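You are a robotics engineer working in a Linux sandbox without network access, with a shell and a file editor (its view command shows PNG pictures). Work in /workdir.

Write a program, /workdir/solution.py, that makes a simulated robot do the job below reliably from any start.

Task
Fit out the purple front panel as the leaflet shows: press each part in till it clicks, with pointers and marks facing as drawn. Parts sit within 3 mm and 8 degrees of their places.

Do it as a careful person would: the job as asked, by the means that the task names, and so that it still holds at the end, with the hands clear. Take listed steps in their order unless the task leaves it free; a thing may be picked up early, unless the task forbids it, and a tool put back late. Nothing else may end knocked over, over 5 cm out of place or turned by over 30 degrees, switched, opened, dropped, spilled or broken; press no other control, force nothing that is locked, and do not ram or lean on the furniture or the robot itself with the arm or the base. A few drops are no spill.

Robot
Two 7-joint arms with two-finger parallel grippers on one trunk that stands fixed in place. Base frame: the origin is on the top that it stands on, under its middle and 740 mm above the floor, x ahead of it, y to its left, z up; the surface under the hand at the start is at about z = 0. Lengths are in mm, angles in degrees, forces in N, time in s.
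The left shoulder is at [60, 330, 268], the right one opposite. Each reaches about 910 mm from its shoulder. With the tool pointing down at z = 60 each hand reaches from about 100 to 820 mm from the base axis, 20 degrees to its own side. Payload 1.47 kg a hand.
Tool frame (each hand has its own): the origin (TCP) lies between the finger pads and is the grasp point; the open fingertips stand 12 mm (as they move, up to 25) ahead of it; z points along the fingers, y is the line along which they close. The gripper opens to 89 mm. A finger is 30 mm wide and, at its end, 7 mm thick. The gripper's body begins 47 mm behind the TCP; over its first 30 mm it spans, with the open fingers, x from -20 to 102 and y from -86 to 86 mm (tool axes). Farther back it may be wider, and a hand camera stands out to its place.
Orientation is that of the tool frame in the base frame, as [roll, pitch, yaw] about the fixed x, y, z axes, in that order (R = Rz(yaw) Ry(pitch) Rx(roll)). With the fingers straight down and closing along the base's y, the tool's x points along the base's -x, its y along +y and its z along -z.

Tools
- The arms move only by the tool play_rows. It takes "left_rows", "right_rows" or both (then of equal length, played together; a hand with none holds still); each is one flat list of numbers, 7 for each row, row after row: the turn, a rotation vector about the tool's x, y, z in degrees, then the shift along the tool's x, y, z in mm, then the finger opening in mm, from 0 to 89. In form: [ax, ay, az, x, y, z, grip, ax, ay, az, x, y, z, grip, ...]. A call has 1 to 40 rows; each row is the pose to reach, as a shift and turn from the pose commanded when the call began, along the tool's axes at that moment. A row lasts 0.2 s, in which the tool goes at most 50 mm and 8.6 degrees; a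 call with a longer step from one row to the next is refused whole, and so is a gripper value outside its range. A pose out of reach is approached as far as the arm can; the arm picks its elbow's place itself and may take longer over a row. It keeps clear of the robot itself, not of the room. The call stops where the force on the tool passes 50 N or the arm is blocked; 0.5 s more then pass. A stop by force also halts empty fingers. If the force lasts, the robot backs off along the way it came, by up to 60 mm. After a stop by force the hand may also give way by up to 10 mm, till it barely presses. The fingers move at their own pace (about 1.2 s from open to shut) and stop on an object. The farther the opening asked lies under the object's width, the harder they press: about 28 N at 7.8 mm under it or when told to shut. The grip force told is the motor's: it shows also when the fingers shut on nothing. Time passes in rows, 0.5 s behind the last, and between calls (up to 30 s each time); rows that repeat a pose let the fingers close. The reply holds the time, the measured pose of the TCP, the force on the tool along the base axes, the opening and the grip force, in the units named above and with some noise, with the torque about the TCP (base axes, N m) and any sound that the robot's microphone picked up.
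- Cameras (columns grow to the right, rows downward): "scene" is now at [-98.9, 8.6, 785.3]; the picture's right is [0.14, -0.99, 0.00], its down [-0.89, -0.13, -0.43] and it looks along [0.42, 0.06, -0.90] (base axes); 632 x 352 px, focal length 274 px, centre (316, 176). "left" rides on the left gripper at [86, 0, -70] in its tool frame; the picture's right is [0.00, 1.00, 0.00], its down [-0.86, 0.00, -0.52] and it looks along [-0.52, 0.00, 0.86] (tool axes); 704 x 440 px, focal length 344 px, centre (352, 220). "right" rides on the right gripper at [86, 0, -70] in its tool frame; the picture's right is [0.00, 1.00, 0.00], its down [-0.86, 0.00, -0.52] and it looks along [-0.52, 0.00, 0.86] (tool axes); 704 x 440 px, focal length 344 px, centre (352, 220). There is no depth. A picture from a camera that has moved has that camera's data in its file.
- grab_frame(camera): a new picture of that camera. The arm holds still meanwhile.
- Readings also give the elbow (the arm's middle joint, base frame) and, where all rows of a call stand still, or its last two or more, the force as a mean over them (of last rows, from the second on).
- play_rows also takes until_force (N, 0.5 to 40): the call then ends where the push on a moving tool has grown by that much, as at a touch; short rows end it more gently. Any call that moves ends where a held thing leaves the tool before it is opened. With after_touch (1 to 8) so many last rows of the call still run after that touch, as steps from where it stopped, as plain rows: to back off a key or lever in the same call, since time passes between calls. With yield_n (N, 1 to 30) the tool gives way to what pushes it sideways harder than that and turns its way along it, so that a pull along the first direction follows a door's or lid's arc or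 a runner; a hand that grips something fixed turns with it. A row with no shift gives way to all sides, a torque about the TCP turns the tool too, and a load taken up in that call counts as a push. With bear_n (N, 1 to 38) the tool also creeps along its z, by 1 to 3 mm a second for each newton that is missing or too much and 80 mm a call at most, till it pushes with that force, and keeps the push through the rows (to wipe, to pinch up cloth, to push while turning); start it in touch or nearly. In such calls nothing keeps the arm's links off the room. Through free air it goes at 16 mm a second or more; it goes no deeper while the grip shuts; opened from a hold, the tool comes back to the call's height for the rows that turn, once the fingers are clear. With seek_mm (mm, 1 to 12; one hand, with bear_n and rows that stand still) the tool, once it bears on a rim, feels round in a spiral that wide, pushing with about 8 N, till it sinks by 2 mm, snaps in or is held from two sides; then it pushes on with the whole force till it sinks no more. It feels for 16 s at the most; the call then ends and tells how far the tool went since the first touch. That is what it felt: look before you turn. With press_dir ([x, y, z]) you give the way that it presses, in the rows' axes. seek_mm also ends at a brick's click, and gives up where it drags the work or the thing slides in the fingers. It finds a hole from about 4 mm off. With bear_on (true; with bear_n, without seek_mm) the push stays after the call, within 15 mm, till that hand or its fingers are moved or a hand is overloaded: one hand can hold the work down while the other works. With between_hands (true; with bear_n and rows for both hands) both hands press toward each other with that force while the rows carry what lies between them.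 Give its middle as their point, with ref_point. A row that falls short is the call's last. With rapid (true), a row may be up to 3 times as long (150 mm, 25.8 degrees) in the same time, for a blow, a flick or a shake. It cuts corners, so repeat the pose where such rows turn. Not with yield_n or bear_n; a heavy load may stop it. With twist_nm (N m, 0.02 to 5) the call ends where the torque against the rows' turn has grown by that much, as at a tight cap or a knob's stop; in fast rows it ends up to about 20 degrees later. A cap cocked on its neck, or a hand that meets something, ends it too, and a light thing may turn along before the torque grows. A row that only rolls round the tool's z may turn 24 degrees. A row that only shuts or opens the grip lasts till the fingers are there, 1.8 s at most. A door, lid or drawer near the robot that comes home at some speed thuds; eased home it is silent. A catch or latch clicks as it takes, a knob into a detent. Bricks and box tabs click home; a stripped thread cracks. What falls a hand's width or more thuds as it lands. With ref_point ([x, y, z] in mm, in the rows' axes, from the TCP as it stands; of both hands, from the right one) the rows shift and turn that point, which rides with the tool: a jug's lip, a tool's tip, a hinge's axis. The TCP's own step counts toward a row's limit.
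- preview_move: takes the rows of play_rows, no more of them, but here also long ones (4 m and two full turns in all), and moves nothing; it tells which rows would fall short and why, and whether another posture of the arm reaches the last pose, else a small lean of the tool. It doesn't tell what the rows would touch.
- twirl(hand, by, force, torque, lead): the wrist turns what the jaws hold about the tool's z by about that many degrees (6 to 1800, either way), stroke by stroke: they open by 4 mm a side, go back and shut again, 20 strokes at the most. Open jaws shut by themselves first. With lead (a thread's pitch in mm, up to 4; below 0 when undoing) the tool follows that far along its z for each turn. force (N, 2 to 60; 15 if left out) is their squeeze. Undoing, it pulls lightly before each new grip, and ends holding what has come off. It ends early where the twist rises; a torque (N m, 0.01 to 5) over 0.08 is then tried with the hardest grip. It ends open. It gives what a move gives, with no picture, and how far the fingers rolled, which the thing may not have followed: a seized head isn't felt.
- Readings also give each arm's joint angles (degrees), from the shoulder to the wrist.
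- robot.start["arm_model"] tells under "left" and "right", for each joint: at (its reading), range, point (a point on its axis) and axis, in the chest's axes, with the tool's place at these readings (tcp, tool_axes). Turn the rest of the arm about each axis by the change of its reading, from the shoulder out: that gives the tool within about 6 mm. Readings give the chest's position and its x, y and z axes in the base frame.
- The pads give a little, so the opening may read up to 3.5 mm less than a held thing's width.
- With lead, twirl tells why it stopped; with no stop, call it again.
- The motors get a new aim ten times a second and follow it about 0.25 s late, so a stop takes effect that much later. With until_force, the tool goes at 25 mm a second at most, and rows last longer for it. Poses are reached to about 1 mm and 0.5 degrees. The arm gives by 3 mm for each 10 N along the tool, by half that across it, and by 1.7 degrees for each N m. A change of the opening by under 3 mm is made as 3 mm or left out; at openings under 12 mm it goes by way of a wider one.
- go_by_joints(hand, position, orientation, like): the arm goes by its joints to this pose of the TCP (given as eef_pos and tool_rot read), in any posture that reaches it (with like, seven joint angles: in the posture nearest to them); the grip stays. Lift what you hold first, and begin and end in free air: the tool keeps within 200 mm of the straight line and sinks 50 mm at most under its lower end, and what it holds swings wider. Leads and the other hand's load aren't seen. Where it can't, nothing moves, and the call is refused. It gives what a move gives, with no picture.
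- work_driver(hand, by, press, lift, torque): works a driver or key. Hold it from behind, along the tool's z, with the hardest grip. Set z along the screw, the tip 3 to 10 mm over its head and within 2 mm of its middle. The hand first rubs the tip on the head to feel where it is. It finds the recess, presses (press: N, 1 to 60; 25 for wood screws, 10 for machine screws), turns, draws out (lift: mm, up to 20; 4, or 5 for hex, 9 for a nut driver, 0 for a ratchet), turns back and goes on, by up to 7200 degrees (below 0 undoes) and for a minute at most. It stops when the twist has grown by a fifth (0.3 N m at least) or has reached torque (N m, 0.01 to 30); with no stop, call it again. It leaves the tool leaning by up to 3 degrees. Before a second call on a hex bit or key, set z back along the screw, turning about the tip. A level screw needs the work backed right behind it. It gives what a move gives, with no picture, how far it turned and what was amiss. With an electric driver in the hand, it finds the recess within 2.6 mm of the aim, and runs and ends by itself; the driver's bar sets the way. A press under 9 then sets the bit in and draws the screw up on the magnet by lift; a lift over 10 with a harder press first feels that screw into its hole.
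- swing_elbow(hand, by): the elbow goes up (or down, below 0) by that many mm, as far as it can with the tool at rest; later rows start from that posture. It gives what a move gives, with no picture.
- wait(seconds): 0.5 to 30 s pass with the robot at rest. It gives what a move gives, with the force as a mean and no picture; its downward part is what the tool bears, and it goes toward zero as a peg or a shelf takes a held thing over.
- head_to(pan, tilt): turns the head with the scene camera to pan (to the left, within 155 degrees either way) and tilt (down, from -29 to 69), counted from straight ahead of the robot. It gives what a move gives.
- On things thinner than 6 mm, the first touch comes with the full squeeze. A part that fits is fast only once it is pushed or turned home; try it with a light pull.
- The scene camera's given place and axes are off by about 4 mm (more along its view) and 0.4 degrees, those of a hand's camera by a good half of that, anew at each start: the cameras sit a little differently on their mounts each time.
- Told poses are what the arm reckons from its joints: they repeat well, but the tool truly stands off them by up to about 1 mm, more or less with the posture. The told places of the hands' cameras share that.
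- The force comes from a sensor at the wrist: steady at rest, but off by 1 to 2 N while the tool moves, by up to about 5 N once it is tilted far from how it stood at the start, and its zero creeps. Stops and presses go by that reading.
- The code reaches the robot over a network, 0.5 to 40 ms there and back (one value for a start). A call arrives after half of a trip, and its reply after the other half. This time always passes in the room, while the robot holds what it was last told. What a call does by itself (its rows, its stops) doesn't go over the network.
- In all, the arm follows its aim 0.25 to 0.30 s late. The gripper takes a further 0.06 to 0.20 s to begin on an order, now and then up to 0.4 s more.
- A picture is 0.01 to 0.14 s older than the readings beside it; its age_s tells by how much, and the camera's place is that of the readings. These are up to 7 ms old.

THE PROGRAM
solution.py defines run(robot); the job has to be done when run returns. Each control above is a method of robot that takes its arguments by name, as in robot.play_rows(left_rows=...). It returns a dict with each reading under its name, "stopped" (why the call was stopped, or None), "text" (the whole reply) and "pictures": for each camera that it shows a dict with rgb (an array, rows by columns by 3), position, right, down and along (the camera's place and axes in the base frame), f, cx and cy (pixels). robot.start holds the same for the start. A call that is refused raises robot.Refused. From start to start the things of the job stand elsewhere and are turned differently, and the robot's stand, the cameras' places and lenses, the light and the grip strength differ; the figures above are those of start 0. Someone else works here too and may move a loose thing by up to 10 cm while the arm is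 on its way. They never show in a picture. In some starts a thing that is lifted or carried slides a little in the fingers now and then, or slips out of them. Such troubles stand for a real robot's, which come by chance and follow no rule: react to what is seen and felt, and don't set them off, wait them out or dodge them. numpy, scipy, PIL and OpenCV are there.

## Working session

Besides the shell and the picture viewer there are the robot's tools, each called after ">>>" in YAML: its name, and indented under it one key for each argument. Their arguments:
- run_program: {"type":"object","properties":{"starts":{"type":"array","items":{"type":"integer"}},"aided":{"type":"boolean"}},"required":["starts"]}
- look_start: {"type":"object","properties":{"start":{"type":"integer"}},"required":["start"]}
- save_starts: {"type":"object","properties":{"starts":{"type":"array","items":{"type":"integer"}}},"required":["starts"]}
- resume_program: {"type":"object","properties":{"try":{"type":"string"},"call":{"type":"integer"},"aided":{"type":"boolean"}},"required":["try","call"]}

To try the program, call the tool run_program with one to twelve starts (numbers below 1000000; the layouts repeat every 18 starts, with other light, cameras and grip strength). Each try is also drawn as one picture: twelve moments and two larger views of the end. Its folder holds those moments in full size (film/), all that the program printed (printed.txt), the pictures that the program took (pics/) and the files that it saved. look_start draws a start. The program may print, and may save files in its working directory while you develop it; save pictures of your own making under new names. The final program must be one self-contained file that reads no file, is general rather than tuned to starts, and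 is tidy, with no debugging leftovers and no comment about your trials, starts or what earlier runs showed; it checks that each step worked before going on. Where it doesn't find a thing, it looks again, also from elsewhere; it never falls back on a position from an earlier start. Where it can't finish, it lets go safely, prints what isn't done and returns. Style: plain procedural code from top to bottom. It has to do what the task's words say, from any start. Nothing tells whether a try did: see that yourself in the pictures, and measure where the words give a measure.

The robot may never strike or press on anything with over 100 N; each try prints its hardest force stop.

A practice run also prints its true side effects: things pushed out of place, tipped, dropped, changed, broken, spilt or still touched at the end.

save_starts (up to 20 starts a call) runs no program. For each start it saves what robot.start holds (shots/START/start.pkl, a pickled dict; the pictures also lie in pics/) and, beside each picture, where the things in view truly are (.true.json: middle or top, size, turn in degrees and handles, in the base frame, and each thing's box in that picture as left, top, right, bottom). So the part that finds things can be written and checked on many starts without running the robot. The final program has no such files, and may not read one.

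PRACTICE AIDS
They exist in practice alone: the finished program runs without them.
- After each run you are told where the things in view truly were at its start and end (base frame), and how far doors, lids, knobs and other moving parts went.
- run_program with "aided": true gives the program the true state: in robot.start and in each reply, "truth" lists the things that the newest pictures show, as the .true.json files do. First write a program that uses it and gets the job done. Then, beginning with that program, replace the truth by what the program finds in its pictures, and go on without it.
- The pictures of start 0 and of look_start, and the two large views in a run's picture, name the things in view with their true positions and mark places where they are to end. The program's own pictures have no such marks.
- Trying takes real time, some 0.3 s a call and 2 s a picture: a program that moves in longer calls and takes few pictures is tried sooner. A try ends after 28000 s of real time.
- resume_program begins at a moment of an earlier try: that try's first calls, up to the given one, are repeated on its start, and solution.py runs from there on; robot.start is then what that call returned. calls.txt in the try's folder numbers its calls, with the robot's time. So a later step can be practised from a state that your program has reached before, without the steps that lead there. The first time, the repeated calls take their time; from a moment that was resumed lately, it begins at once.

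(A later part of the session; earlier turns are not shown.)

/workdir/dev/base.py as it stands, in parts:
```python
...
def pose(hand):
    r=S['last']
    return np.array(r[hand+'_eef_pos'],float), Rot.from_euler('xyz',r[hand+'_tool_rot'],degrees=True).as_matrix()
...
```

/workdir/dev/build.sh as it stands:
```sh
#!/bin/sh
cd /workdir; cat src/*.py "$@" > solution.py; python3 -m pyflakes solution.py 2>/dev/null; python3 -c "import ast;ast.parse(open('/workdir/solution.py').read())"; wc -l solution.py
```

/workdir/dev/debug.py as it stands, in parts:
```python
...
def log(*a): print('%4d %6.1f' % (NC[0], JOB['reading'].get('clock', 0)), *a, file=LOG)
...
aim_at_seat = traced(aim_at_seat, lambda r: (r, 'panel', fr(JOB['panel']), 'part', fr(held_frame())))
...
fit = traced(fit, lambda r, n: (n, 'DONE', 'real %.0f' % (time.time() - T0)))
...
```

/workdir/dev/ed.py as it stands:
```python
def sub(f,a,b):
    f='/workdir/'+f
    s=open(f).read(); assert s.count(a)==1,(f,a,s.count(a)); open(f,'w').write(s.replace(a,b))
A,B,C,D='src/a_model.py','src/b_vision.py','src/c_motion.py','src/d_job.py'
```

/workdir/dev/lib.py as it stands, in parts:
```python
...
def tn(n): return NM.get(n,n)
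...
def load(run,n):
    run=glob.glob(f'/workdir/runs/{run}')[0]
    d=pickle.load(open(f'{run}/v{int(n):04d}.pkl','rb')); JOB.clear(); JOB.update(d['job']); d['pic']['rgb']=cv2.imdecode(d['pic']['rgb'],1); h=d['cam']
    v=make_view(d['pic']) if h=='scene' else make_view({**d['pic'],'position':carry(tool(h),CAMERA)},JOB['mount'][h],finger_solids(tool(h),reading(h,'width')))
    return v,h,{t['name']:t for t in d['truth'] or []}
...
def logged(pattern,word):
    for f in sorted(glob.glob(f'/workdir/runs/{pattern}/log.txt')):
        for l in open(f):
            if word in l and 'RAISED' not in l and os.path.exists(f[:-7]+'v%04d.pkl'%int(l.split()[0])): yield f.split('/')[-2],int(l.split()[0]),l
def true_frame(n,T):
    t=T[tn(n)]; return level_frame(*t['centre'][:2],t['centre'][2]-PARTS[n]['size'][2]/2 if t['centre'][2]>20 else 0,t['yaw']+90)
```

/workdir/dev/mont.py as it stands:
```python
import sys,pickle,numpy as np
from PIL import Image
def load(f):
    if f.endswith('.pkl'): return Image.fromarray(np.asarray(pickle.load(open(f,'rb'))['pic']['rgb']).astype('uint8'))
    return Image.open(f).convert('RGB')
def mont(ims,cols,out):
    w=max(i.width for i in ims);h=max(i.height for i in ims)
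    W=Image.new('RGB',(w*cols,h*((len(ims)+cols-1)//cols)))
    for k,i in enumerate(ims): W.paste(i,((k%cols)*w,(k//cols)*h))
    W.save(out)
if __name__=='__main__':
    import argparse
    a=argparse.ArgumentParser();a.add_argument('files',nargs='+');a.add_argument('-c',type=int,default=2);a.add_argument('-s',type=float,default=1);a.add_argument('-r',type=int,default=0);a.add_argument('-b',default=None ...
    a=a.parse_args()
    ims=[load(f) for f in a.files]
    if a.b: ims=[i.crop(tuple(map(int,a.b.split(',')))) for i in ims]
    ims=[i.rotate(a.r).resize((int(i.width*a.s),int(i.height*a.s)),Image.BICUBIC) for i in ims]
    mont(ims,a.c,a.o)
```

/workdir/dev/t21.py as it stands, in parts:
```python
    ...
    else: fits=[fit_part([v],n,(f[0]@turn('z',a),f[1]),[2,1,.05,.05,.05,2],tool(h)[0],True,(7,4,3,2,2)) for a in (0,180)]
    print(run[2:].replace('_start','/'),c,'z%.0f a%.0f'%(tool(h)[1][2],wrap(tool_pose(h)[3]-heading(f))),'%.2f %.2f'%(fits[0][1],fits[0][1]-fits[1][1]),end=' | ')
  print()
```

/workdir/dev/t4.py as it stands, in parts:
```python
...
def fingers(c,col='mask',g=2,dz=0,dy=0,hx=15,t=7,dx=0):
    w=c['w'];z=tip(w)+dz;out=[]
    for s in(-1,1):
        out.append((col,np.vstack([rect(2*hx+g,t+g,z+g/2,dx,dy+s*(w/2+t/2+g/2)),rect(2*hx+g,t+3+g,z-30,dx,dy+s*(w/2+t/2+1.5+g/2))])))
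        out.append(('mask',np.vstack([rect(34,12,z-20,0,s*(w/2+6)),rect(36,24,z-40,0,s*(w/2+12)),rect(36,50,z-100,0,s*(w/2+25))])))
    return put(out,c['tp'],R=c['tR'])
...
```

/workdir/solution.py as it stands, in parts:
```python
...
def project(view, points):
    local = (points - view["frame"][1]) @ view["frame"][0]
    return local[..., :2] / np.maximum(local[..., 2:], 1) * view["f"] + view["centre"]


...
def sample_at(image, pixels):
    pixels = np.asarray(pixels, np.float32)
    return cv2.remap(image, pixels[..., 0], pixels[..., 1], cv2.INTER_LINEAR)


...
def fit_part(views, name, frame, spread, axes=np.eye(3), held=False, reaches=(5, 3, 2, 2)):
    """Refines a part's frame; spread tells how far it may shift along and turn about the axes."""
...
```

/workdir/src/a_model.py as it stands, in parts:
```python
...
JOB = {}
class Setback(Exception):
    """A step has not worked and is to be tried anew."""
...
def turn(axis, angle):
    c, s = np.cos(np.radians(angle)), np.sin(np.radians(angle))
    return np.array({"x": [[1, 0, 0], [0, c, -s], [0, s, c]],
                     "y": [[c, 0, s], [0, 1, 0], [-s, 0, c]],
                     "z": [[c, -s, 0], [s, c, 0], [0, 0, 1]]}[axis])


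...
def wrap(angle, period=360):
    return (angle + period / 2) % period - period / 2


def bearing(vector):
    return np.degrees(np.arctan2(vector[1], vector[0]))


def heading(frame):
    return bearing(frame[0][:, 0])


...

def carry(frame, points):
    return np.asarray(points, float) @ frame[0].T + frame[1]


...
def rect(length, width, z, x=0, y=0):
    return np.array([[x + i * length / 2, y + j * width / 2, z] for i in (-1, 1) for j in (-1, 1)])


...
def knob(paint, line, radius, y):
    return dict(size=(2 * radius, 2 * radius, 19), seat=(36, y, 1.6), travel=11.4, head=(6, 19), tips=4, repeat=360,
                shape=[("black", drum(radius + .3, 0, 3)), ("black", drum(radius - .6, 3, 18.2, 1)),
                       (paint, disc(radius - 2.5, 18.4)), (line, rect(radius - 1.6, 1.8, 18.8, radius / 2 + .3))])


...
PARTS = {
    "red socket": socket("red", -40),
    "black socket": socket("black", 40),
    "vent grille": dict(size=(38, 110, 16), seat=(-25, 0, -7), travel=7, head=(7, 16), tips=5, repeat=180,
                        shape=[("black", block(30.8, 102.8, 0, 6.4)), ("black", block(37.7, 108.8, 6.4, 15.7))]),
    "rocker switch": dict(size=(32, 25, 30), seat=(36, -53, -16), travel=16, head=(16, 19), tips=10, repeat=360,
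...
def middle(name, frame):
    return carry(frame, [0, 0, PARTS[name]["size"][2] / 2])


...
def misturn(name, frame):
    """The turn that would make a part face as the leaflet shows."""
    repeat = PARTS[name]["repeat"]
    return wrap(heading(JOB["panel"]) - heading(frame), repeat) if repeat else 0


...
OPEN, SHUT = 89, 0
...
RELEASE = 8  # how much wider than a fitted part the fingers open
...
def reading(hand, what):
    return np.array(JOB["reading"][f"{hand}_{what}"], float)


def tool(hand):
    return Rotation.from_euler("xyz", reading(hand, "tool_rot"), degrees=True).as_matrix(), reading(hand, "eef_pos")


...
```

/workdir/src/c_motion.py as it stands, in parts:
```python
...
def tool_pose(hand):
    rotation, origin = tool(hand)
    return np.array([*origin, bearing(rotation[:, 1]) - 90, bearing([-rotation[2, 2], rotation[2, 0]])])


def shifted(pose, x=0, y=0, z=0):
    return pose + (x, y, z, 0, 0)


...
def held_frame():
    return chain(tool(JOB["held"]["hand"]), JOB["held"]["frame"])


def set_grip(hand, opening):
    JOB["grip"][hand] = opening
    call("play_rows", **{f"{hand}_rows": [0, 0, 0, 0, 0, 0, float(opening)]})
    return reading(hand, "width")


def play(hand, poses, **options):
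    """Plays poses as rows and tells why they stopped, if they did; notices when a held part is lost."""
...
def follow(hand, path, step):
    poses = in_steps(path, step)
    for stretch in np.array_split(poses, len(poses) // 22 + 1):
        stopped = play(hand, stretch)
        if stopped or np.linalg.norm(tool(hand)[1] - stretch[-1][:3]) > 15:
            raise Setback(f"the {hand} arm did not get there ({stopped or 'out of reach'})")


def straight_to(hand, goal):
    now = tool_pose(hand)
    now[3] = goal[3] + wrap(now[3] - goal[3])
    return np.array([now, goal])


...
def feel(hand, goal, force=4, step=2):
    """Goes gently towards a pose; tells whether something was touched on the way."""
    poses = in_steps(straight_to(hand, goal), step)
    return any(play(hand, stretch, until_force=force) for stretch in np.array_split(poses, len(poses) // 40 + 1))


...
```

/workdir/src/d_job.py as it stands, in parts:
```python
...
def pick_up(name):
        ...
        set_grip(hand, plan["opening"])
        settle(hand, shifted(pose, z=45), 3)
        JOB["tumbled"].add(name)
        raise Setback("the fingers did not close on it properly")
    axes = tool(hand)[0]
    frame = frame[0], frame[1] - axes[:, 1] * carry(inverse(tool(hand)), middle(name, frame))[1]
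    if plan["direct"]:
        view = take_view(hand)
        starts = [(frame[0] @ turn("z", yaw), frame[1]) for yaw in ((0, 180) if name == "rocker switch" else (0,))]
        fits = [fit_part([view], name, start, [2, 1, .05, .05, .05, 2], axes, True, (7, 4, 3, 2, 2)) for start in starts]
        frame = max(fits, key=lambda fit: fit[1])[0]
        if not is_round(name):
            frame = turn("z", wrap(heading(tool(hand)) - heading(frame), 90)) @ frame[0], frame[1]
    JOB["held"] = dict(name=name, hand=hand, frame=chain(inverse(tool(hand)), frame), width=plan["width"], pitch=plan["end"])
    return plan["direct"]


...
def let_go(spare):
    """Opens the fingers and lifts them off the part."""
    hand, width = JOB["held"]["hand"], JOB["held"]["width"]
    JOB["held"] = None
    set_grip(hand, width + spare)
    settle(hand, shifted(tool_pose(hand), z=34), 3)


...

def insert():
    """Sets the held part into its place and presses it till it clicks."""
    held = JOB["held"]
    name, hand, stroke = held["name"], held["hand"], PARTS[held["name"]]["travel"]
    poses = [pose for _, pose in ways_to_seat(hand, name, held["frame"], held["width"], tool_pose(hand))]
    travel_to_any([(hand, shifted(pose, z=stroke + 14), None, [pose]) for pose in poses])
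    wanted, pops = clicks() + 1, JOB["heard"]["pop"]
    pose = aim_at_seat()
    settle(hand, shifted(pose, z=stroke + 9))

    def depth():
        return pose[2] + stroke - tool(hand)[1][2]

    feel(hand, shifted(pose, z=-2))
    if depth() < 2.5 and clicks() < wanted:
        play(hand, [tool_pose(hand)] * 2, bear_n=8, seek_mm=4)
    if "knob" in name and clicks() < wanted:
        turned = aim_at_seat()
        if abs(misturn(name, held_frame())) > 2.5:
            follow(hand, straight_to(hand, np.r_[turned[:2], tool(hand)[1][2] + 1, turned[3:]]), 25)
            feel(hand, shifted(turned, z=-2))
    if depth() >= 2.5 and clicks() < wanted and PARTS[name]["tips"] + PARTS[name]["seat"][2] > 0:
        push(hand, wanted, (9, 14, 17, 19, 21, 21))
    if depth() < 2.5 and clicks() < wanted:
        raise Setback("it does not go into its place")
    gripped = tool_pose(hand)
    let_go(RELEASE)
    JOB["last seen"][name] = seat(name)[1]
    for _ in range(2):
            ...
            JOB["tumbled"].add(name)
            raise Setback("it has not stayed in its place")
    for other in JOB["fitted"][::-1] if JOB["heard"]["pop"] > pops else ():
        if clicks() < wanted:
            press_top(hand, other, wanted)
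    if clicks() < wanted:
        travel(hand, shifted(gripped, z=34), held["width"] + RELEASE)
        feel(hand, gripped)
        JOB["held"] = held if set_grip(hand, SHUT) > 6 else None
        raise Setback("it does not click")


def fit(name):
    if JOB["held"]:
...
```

View /workdir/pics/m.png

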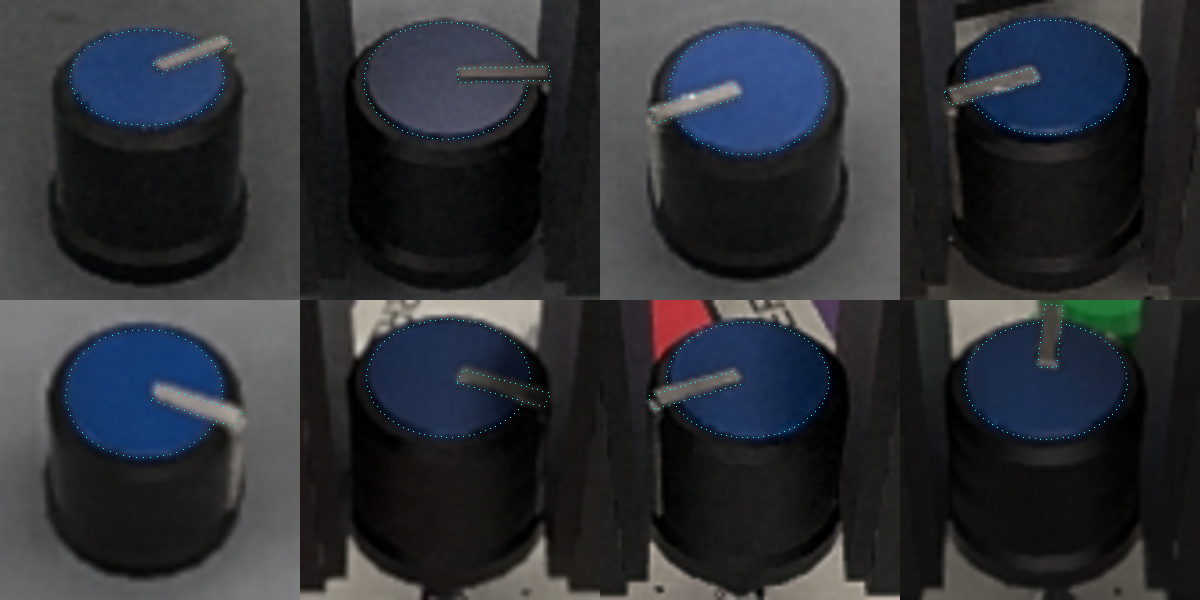

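```bash
cd /workdir/dev && cat > t24.py <<'E'
from lib import *
import re
data=[]
for word in ('track_part small','track_part large','pick_up small','pick_up large','aim_at_seat'):
  for run,c,l in logged('01[24]*',word):
    v,h,T=load(run,c)
    n=JOB['held']['name'] if word[0]=='a' else word.split()[1]+' knob'
    if 'knob' not in n or n not in T: continue
    f=true_frame(n,T); held=word[0]!='t'
    f,q=fit_part([v],n,f,[4,4,2 if f[1][2] else .1,.05,.05,.001],held=held,reaches=(9,6,4,2,2))
    p=project(v,middle(n,f)).astype(int)-100; p=p.clip(0)
    data.append((run,c,word[0],n,dict(v,rgb=v['rgb'][p[1]:p[1]+200,p[0]:p[0]+200].copy(),centre=v['centre']-p,light=None),f,q))
pickle.dump(data,open('/tmp/knobs.pk','wb')); print(len(data),np.sort([d[-1] for d in data])[:10])
E
python3 t24.py; cat > t25.py <<'E'
from lib import *
data=pickle.load(open('/tmp/knobs.pk','rb'))
def profile(v,n,f,z,kind):
    R=PARTS[n]['size'][0]/2; a=np.arange(-180,180.)
    pts=np.array([[x,y,z] for x in np.linspace(3,R-3.3,10) for y in (-2,-1.4,-.4,.4,1.4,2)])
    c=sample_at(v['rgb'],project(v,carry(f,[pts@turn('z',y).T for y in a])))
    r,g,b=c[...,0],c[...,1],c[...,2]
    m={'red':r,'rb':r-b,'norm':(r-b)/(r+b+20),'logr':np.log(r+10)}[kind]*(1 if n[0]=='s' else -1)
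    return a,(m.reshape(360,10,6)@np.array([-1,-1,2,2,-1,-1])/4).mean(1)
for n in ('small knob','large knob'):
  for kind in ('red','rb','norm','logr'):
    for z in (18.2,18.4,18.6,18.8):
        E=[];M=[]
        for run,c,w,m,v,f,q in data:
            if m!=n: continue
            a,s=profile(v,n,f,z,kind); k=a[s.argmax()]; wt=(s-.5*s.max()).clip(0)*(abs(wrap(a-k))<30)
            E.append(k+wt@wrap(a-k)/wt.sum()); M.append(s[abs(a)>30].max()/s[abs(a)<10].max())
        E=np.array(E); print(n,kind,z,len(E),'rms %.2f max %.1f second %.2f'%(np.sqrt((E**2).mean()),abs(E).max(),max(M)))
E
python3 t25.py
```

```text
81 [0.48 0.52 0.53 0.53 0.54 0.55 0.57 0.59 0.59 0.59]
small knob red 18.2 41 rms 7.99 max 14.9 second 0.39
small knob red 18.4 41 rms 6.29 max 12.3 second 0.30
small knob red 18.6 41 rms 4.60 max 9.9 second 0.24
small knob red 18.8 41 rms 2.97 max 7.3 second 0.20
small knob rb 18.2 41 rms 7.02 max 11.0 second 0.17
small knob rb 18.4 41 rms 5.30 max 8.6 second 0.14
small knob rb 18.6 41 rms 3.63 max 6.4 second 0.13
small knob rb 18.8 41 rms 2.10 max 4.1 second 0.12
small knob norm 18.2 41 rms 7.03 max 11.6 second 0.22
small knob norm 18.4 41 rms 5.36 max 9.1 second 0.18
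small knob norm 18.6 41 rms 3.73 max 6.6 second 0.14
small knob norm 18.8 41 rms 2.20 max 4.2 second 0.10
small knob logr 18.2 41 rms 7.82 max 15.2 second 0.53
small knob logr 18.4 41 rms 6.18 max 12.5 second 0.41
small knob logr 18.6 41 rms 4.53 max 9.8 second 0.31
small knob logr 18.8 41 rms 2.93 max 7.2 second 0.22
large knob red 18.2 40 rms 2.59 max 6.2 second 0.06
large knob red 18.4 40 rms 1.90 max 4.7 second 0.06
large knob red 18.6 40 rms 1.22 max 3.1 second 0.06
large knob red 18.8 40 rms 0.57 max 1.6 second 0.06
large knob rb 18.2 40 rms 2.76 max 6.8 second 0.05
large knob rb 18.4 40 rms 2.09 max 5.3 second 0.05
large knob rb 18.6 40 rms 1.42 max 3.8 second 0.05
large knob rb 18.8 40 rms 0.77 max 2.3 second 0.05
large knob norm 18.2 40 rms 3.40 max 8.6 second 0.07
large knob norm 18.4 40 rms 2.93 max 9.1 second 0.07
large knob norm 18.6 40 rms 2.42 max 8.7 second 0.07
large knob norm 18.8 40 rms 1.95 max 8.2 second 0.06
large knob logr 18.2 40 rms 2.50 max 5.9 second 0.05
large knob logr 18.4 40 rms 1.83 max 4.4 second 0.05
large knob logr 18.6 40 rms 1.17 max 3.0 second 0.05
large knob logr 18.8 40 rms 0.53 max 1.5 second 0.05
```

```bash
cd /workdir/dev && sed -i "s/for z in (18.2,18.4,18.6,18.8)/for z in (18.9,19.0,19.1)/; s/for kind in ('red','rb','norm','logr')/for kind in ('rb',)/" t25.py && cat >> t25.py <<'E'
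def direction(v,n,f,z=19):
    R=PARTS[n]['size'][0]/2; xs=np.linspace(2.2,R-3.2,16); ys=np.linspace(-2,2,21)
    c=sample_at(v['rgb'],project(v,carry(f,[[[x,y,z] for y in ys] for x in xs])))
    m=(c[...,0]-c[...,2])*(1 if n[0]=='s' else -1); m=m-np.linspace(m[:,0],m[:,-1],21).T; m=(m-.3*m.max(1,keepdims=True)).clip(0)
    y=m@ys/m.sum(1); return np.degrees(np.polyfit(xs,y,1)[0]),np.degrees(xs@y/(xs@xs))
for n in ('small knob','large knob'):
    E=np.array([direction(v,n,f) for run,c,w,m,v,f,q in data if m==n]); print(n,np.sqrt((E**2).mean(0)),abs(E).max(0))
E
python3 t25.py
```

```text
small knob rb 18.9 41 rms 1.52 max 3.0 second 0.11
small knob rb 19.0 41 rms 1.30 max 4.0 second 0.10
small knob rb 19.1 41 rms 1.61 max 5.3 second 0.09
large knob rb 18.9 40 rms 0.49 max 1.6 second 0.05
large knob rb 19.0 40 rms 0.32 max 0.8 second 0.05
large knob rb 19.1 40 rms 0.45 max 1.2 second 0.05
small knob [0.98 1.15] [2.63 3.59]
large knob [0.39 0.3 ] [1.07 0.79]
```

```bash
cd /workdir/dev && cat >> t25.py <<'E'
n='small knob'
rows=[(abs(wrap(bearing(f[1]-v['frame'][1])-heading(f))),*direction(v,n,f),w,run[2:],c) for run,c,w,m,v,f,q in data if m==n]
print(' | '.join('%.0f%s %.1f %.1f'%(r[0],r[3],r[1],r[2]) for r in sorted(rows)))
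E=np.array([(r[1]+r[2])/2 for r in rows]); print(np.sqrt((E**2).mean()),abs(E).max())
E
python3 t25.py | tail -2
```

```text
3t 0.1 -0.2 | 3t -1.5 0.0 | 4a -2.0 1.1 | 4a -1.8 0.7 | 4p 0.1 0.5 | 58t -0.6 -0.7 | 58t -0.1 -0.0 | 87a -1.2 -3.3 | 88a -1.0 -3.6 | 88p -0.3 0.9 | 88t 0.3 0.0 | 89t -0.5 -0.7 | 110a -0.9 0.5 | 110p -2.6 1.1 | 111a -0.9 -2.2 | 111a 1.1 -0.0 | 111t 0.2 0.6 | 111t -0.5 0.9 | 111t -0.3 -0.0 | 111t -0.1 0.1 | 111a 0.0 0.0 | 111p 1.9 -1.4 | 112a -0.8 1.8 | 113t 0.2 0.8 | 113p -0.1 -0.8 | 113a -0.7 -1.7 | 113t -0.2 -0.9 | 122t -0.4 -0.1 | 123t 0.6 -1.3 | 123p 1.6 -1.1 | 124a -0.3 -0.5 | 124a 0.3 -0.5 | 129t -0.5 -0.7 | 129t -0.9 -0.2 | 130a -0.9 0.4 | 130p -0.9 0.2 | 131a 1.7 -0.4 | 131a 1.1 1.9 | 131p 0.7 -0.5 | 132t 0.5 -0.1 | 132t -1.0 -0.7
0.7536531087460763 2.3167211804198335
```

```bash
cd /workdir && sed 's/  */ /g' runs/014_start7/log.txt | awk '$1>=272 && $1<=281' | cut -c1-150; cat > solution.py <<'E'
import numpy as np,time
def run(robot):
    r=robot.start
    h='left' if r['left_width']<25 and r['left_width']>15 else 'right'
    def show(tag,r):
        t=[t for t in robot.grab_frame(camera=h)['truth'] if t['name'] in ('small knob','front panel')]
        print(tag,r[h+'_eef_pos'],r[h+'_tool_rot'][2],r[h+'_force'],r[h+'_ft_torque'],r[h+'_width'],r.get('heard'),r['stopped'],[(x['centre'],x['yaw']) for x in t])
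    show('start',r)
    for a in (5,5,5,-8,-7):
        show('turn',robot.play_rows(**{h+'_rows':[0,0,a,0,0,0,0]}))
    for a in (1,1,1,1,1,2,2,2,3):
        show('pull',robot.play_rows(**{h+'_rows':[0,0,0,0,0,-a,0]}))
E
```

```text
 272 341.0 picture right
 272 341.0 measure_panel True
 272 341.0 aim_at_seat [ 381.5 -0. 68.5 -107.7 0. ] panel [345.4 5.8 38. ] h-0.1 l0 part [381.2 -0.6 43.8] h0.4 l0
 273 341.9 play_ r 1 [ 381.3 -0.5 69.7 -107.3 0. ] F [0.9 0.3 3.5] w 19.5 
 274 342.7 play_ r 1 [ 380.9 -0.6 68.3 -107.2 0.3] F [ 0.1 -1.8 13.3] w 19.5 snap 
 275 343.4 play_ r 1 [ 381.1 -0.6 68.3 -107.2 0. ] F [ 0. -2.2 2.1] w 19.5 
 275 343.4 push
 277 345.5 fit small knob DONE real 448
 277 345.5 plan_grips large knob 338 [{'cost': np.float64(10.03921466103927), 'hand': 'left', 'pose': array([364.2, 218.2, 28.6, 255. , 0. ]), 'width'
 280 353.5 swing r 0 {'by': 150} [ 130.4 -699.1 319.6 -239.8 0. ] F [0.3 0.6 0.3] w 27.5 [-37. -25. -34. 122. -14. 80. -6.]
 280 353.5 travel right [ 130.4 -699.1 319.6 -239.8 0. ] q [-37. -25. -34. 122. -14. 80. -6.]
 281 355.7 go_by r 0 {'position': [130.4, -699.1, 319.6], 'orientation': [-179.9, 0.0, -59.8], 'like': [-79, -20, 0, 122, 0, 78, -19.401436498633302]}
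```

>>> resume_program:
  try: "014_start7"
  call: 275
  aided: true

```text
start 7: the program ran to its end; ended at 354 s after 29 calls; force stops 0; side effects: panel knob small is still touched; picture: runs/015_start7/film.png
truly, at the start (base frame, mm): black cable socket middle [171.0, 91.0, 16.0], turned 137.0 degrees; black dust cap middle [192.0, 250.0, 10.0], turned -81.0 degrees; red cable socket middle [348.0, -317.0, 16.0], turned -120.0 degrees; red dust cap middle [427.0, -183.0, 10.0], turned 66.0 degrees; green pilot lamp middle [362.0, -180.0, 14.0], turned 94.0 degrees; large knob middle [364.0, 218.0, 9.0], turned 136.0 degrees; small knob middle [260.0, -299.0, 9.0], turned -173.0 degrees; rocker switch middle [309.0, -197.0, 15.0], turned 111.0 degrees; amp meter middle [80.0, 159.0, 12.0], turned -172.0 degrees; vent grille middle [459.0, 225.0, 8.0], turned 101.0 degrees; front panel middle [345.0, 5.0, 30.0], turned -90.0 degrees; leaflet middle [619.0, 6.0, 133.0], turned -87.0 degrees
truly, at the end (base frame, mm): black cable socket middle [266.0, 45.0, 47.0], turned 122.0 degrees; black dust cap middle [192.0, 250.0, 10.0], turned -81.0 degrees; red cable socket middle [266.0, -35.0, 47.0], turned -75.0 degrees; red dust cap middle [427.0, -183.0, 10.0], turned 66.0 degrees; green pilot lamp middle [435.0, -3.0, 52.0], turned 108.0 degrees; yellow pilot lamp middle [435.0, -48.0, 52.0], turned -177.0 degrees; large knob middle [364.0, 218.0, 9.0], turned 136.0 degrees; small knob middle [381.0, -1.0, 63.0], turned -86.0 degrees; rocker switch middle [381.0, -48.0, 50.0], turned -90.0 degrees; amp meter middle [433.0, 50.0, 51.0], turned -90.0 degrees; vent grille middle [320.0, 5.0, 52.0], turned 90.0 degrees; front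 panel middle [345.0, 5.0, 42.0], turned -90.0 degrees; leaflet middle [619.0, 6.0, 133.0], turned -87.0 degrees
start [381.1, -0.5, 68.4] 72.8 [0.0, -2.2, 2.1] [-0.07, 0.11, 0.04] 19.5 None None [([381.0, 0.0, 50.0], -86.0), ([345.0, 6.0, 30.0], -90.0)]
turn [381.2, 0.0, 68.5] 68.1 [1.2, -0.5, 1.1] [-0.08, 0.03, 0.26] 19.8 None None [([381.0, 0.0, 50.0], -86.0), ([345.0, 6.0, 30.0], -90.0)]
turn [381.2, 0.0, 68.5] 63.0 [1.1, 0.7, 0.1] [-0.11, 0.02, 0.21] 19.8 None None [([381.0, -1.0, 50.0], -86.0), ([345.0, 5.0, 30.0], -90.0)]
turn [381.5, 0.2, 68.5] 57.6 [0.9, 0.6, 0.3] [-0.05, 0.0, 0.15] 19.8 None None [([381.0, -1.0, 50.0], -86.0), ([345.0, 5.0, 30.0], -90.0)]
turn [380.9, -0.3, 68.5] 65.1 [0.8, 0.7, -2.0] [-0.04, 0.03, -0.21] 19.8 None None [([381.0, -1.0, 50.0], -85.0), ([345.0, 5.0, 30.0], -90.0)]
turn [381.0, -0.3, 68.5] 72.6 [0.0, 0.3, -0.7] [-0.09, 0.06, -0.15] 19.5 None None [([381.0, -1.0, 50.0], -85.0), ([345.0, 5.0, 30.0], -90.0)]
pull [381.0, -0.3, 68.6] 72.6 [0.7, 1.1, -2.7] [-0.05, 0.01, -0.13] 19.5 None None [([381.0, -1.0, 50.0], -85.0), ([345.0, 5.0, 30.0], -90.0)]
pull [381.1, -0.2, 69.4] 72.7 [0.1, 0.9, -3.2] [-0.06, -0.09, -0.11] 19.5 None None [([381.0, -1.0, 51.0], -85.0), ([345.0, 5.0, 30.0], -90.0)]
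pull [380.9, -0.4, 70.5] 72.7 [0.0, 0.7, -3.6] [-0.08, -0.12, -0.07] 19.5 None None [([381.0, -1.0, 52.0], -85.0), ([345.0, 5.0, 31.0], -90.0)]
pull [380.9, 0.0, 70.9] 72.7 [-0.3, -0.6, -4.2] [-0.2, -0.14, -0.08] 19.5 None None [([381.0, 0.0, 52.0], -86.0), ([345.0, 5.0, 32.0], -90.0)]
pull [380.8, -0.4, 73.0] 72.8 [0.1, 0.1, -3.6] [-0.09, -0.11, -0.05] 19.5 None None [([381.0, -1.0, 54.0], -86.0), ([345.0, 5.0, 34.0], -90.0)]
pull [380.9, -0.5, 74.9] 72.8 [0.2, 0.2, -3.3] [-0.12, -0.12, -0.04] 19.5 None None [([381.0, -1.0, 56.0], -86.0), ([345.0, 5.0, 36.0], -90.0)]
pull [380.7, -0.1, 76.7] 72.7 [0.2, -0.4, -3.8] [-0.15, -0.08, -0.07] 19.5 None None [([381.0, -1.0, 58.0], -86.0), ([345.0, 5.0, 37.0], -90.0)]
pull [380.8, -0.3, 78.9] 72.8 [0.0, 0.2, -3.4] [-0.12, -0.11, -0.05] 19.5 None None [([381.0, -1.0, 60.0], -86.0), ([345.0, 5.0, 39.0], -90.0)]
pull [381.1, -0.5, 81.9] 72.8 [0.3, 0.5, -3.7] [-0.08, -0.14, 0.0] 19.5 None None [([381.0, -1.0, 63.0], -86.0), ([345.0, 5.0, 42.0], -90.0)]
```

```bash
cd /workdir/dev && python3 - <<'E'
from ed import *
s=open('/workdir/'+B).read()
a=s.index('def mark_strength'); b=s.index('def find_parts')
s=s[:a]+'''def colours_on(view, frame, xs, ys, z):
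    """The picture's colours on a grid of points of a part."""
    return sample_at(view["rgb"], project(view, carry(frame, [[[x, y, z] for y in ys] for x in xs])))


def face_by_mark(view, frame):
    """Turns the upright meter's frame to the side on which its white mark is."""
    def whiteness(candidate):
        return np.median(colours_on(view, candidate, [-13.6, -13.1, -12.6], range(-12, 13, 2), 22.5)[..., 1], axis=1).max()

    return max(frame, turned(frame, 180), key=whiteness)


def face_by_pointer(view, name, frame):
    """Turns an upright knob's frame to its pointer; colour shows that even in glare and shadow."""
    along, across = np.linspace(2.2, PARTS[name]["size"][0] / 2 - 3.2, 16), np.linspace(-2, 2, 21)

    def ridge(candidate):
        colours = colours_on(view, candidate, along, across, 19)
        line = (colours[..., 0] - colours[..., 2]) * (1 if name == "small knob" else -1)
        return line - np.linspace(line[:, 0], line[:, -1], len(across)).T

    frame = max((turned(frame, yaw) for yaw in range(0, 360, 4)), key=lambda candidate: ridge(candidate)[:, 8:13].mean())
    for _ in range(2):
        weights = ridge(frame)
        weights = (weights - .3 * weights.max(1, keepdims=True)).clip(1e-6)
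        offsets = weights @ across / weights.sum(1)
        frame = turned(frame, np.degrees(np.polyfit(along, offsets, 1)[0] + along @ offsets / (along @ along)) / 2)
    return frame


def fit_facing(views, name, frame, spread, axes=np.eye(3), held=False):
    """Refines an upright part's frame and finds out which way it faces."""
    starts = [frame, turned(frame, 180)] if name == "rocker switch" else [frame]
    frame, quality = max((fit_part(views, name, start, spread, axes, held) for start in starts), key=lambda fit: fit[1])
    if name == "amp meter":
        return fit_part(views, name, face_by_mark(views[-1], frame), spread, axes, held, (3, 2))
    if "knob" in name:
        frame, quality = fit_part(views, name, face_by_pointer(views[-1], name, frame), spread, axes, held, (3, 2))
        return face_by_pointer(views[-1], name, frame), quality
    return frame, quality


def fit_upright(views, name, frame):
    return fit_facing(views, name, frame, [4, 4, .1 if frame[1][2] < 5 else 2, .05, .05, 6])


'''+s[b:]
a=s.index('def read_pointer')
s=s[:a]+'''def read_pointer(view, name, frame, axes):
    """A held knob's frame, turned as its pointer shows; the knob may have slid in the fingers."""
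    fits = [fit_facing([view], name, (frame[0], frame[1] - (0, 0, drop)), [1.5, .7, 2, .05, .05, 10], axes, True)
            for drop in (0, 4, 8)]
    return turned(frame, heading(max(fits, key=lambda fit: fit[1])[0]) - heading(frame))


'''
open('/workdir/'+B,'w').write(s)
sub(A,'''def carry(frame, points):''','''def turned(frame, yaw):
    return turn("z", yaw) @ frame[0], frame[1]


def carry(frame, points):''')
sub(A,"rect(radius - 1.6, 1.8, 18.8,","rect(radius - 1.6, 1.8, 19,")
sub(D,'''        starts = [(frame[0] @ turn("z", yaw), frame[1]) for yaw in ((0, 180) if name == "rocker switch" else (0,))]''','''        starts = [frame, turned(frame, 180)] if name == "rocker switch" else [frame]''')
sub(D,'''frame = turn("z", wrap(heading(tool(hand)) - heading(frame), 90)) @ frame[0], frame[1]''','''frame = turned(frame, wrap(heading(tool(hand)) - heading(frame), 90))''')
sub(D,'''        turned = aim_at_seat()
        if abs(misturn(name, held_frame())) > 2.5:
            follow(hand, straight_to(hand, np.r_[turned[:2], tool(hand)[1][2] + 1, turned[3:]]), 25)
            feel(hand, shifted(turned, z=-2))''','''        pose = aim_at_seat()
        if abs(misturn(name, held_frame())) > 2:
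            follow(hand, straight_to(hand, np.r_[pose[:2], tool(hand)[1][2] + 1, pose[3:]]), 25)
            feel(hand, shifted(pose, z=-2))''')
sub(D,'''        JOB["held"] = held if set_grip(hand, SHUT) > 6 else None
        raise Setback("it does not click")
''','''        JOB["held"] = held if set_grip(hand, SHUT) > 6 else None
        if not (JOB["held"] and is_fast(hand)):
            raise Setback("it does not click")
        let_go(RELEASE)
''')
sub(D,'''def insert():''','''def is_fast(hand):
    """Tries the gripped part with a light pull."""
    start = tool_pose(hand)
    play(hand, [shifted(start, z=3)] * 4)
    pull = -reading(hand, "force")[2]
    play(hand, [start])
    return pull > 1.2


def insert():''')
E
cat > t26.py <<'E'
from lib import *
n='amp meter'
def wh(v,f): return np.median(colours_on(v,f,[-13.6,-13.1,-12.6],range(-12,13,2),22.5)[...,1],axis=1).max()
for word in ('track_part amp','pick_up amp'):
  for run,c,l in logged(sys.argv[1],word):
    v,h,T=load(run,c)
    if tn(n) not in T: continue
    f=true_frame(n,T)
    if 'track' in word: fits=[fit_part([v],n,turned(f,a),[4,4,.1,.05,.05,6]) for a in (0,180)]
    else: fits=[fit_part([v],n,turned(f,a),[2,1,.05,.05,.05,2],tool(h)[0],True,(7,4,3,2,2)) for a in (0,180)]
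    g=fits[1][0]
    print(run[2:].replace('_start','/'),c,'z%.0f a%.0f'%(tool(h)[1][2],wrap(tool_pose(h)[3]-heading(f))),'%.0f:%.0f'%(wh(v,turned(g,180)),wh(v,g)),end=' | ')
  print()
E
python3 t26.py '01[24]*'; cd ..; dev/build.sh dev/debug.py
```

```text
2/1 158 z132 a179 201:65 | 2/1 160 z70 a179 156:48 | 2/1 174 z133 a-90 188:39 | 2/1 176 z71 a-90 137:35 | 2/2 205 z133 a-1 200:43 | 2/2 207 z69 a-1 152:46 | 4/3 202 z132 a-180 183:51 | 4/3 204 z69 a-179 152:34 | 4/4 158 z136 a-92 208:73 | 4/4 160 z71 a-91 172:49 | 4/5 180 z134 a0 216:62 | 4/5 182 z68 a1 185:52 | 4/6 163 z134 a90 193:62 | 4/6 165 z70 a90 177:43 | 4/6 179 z134 a90 213:68 | 4/6 181 z71 a90 160:47 | 4/7 158 z132 a-0 191:61 | 4/7 160 z69 a-0 139:44 | 4/7 179 z133 a-180 185:76 | 4/7 181 z69 a-180 187:58 | 4/8 173 z133 a91 184:30 | 4/8 175 z69 a90 121:30 | 4/8 188 z135 a90 193:51 | 4/8 190 z70 a90 126:30 | 
2/1 179 z35 a-90 66:15 | 2/2 211 z33 a-0 99:100 | 4/3 209 z33 a180 139:21 | 4/4 164 z35 a-90 52:23 | 4/5 186 z34 a0 132:47 | 4/6 188 z35 a90 59:10 | 4/7 185 z32 a-179 152:39 | 4/8 194 z35 a89 35:18 | 
1511 solution.py
```

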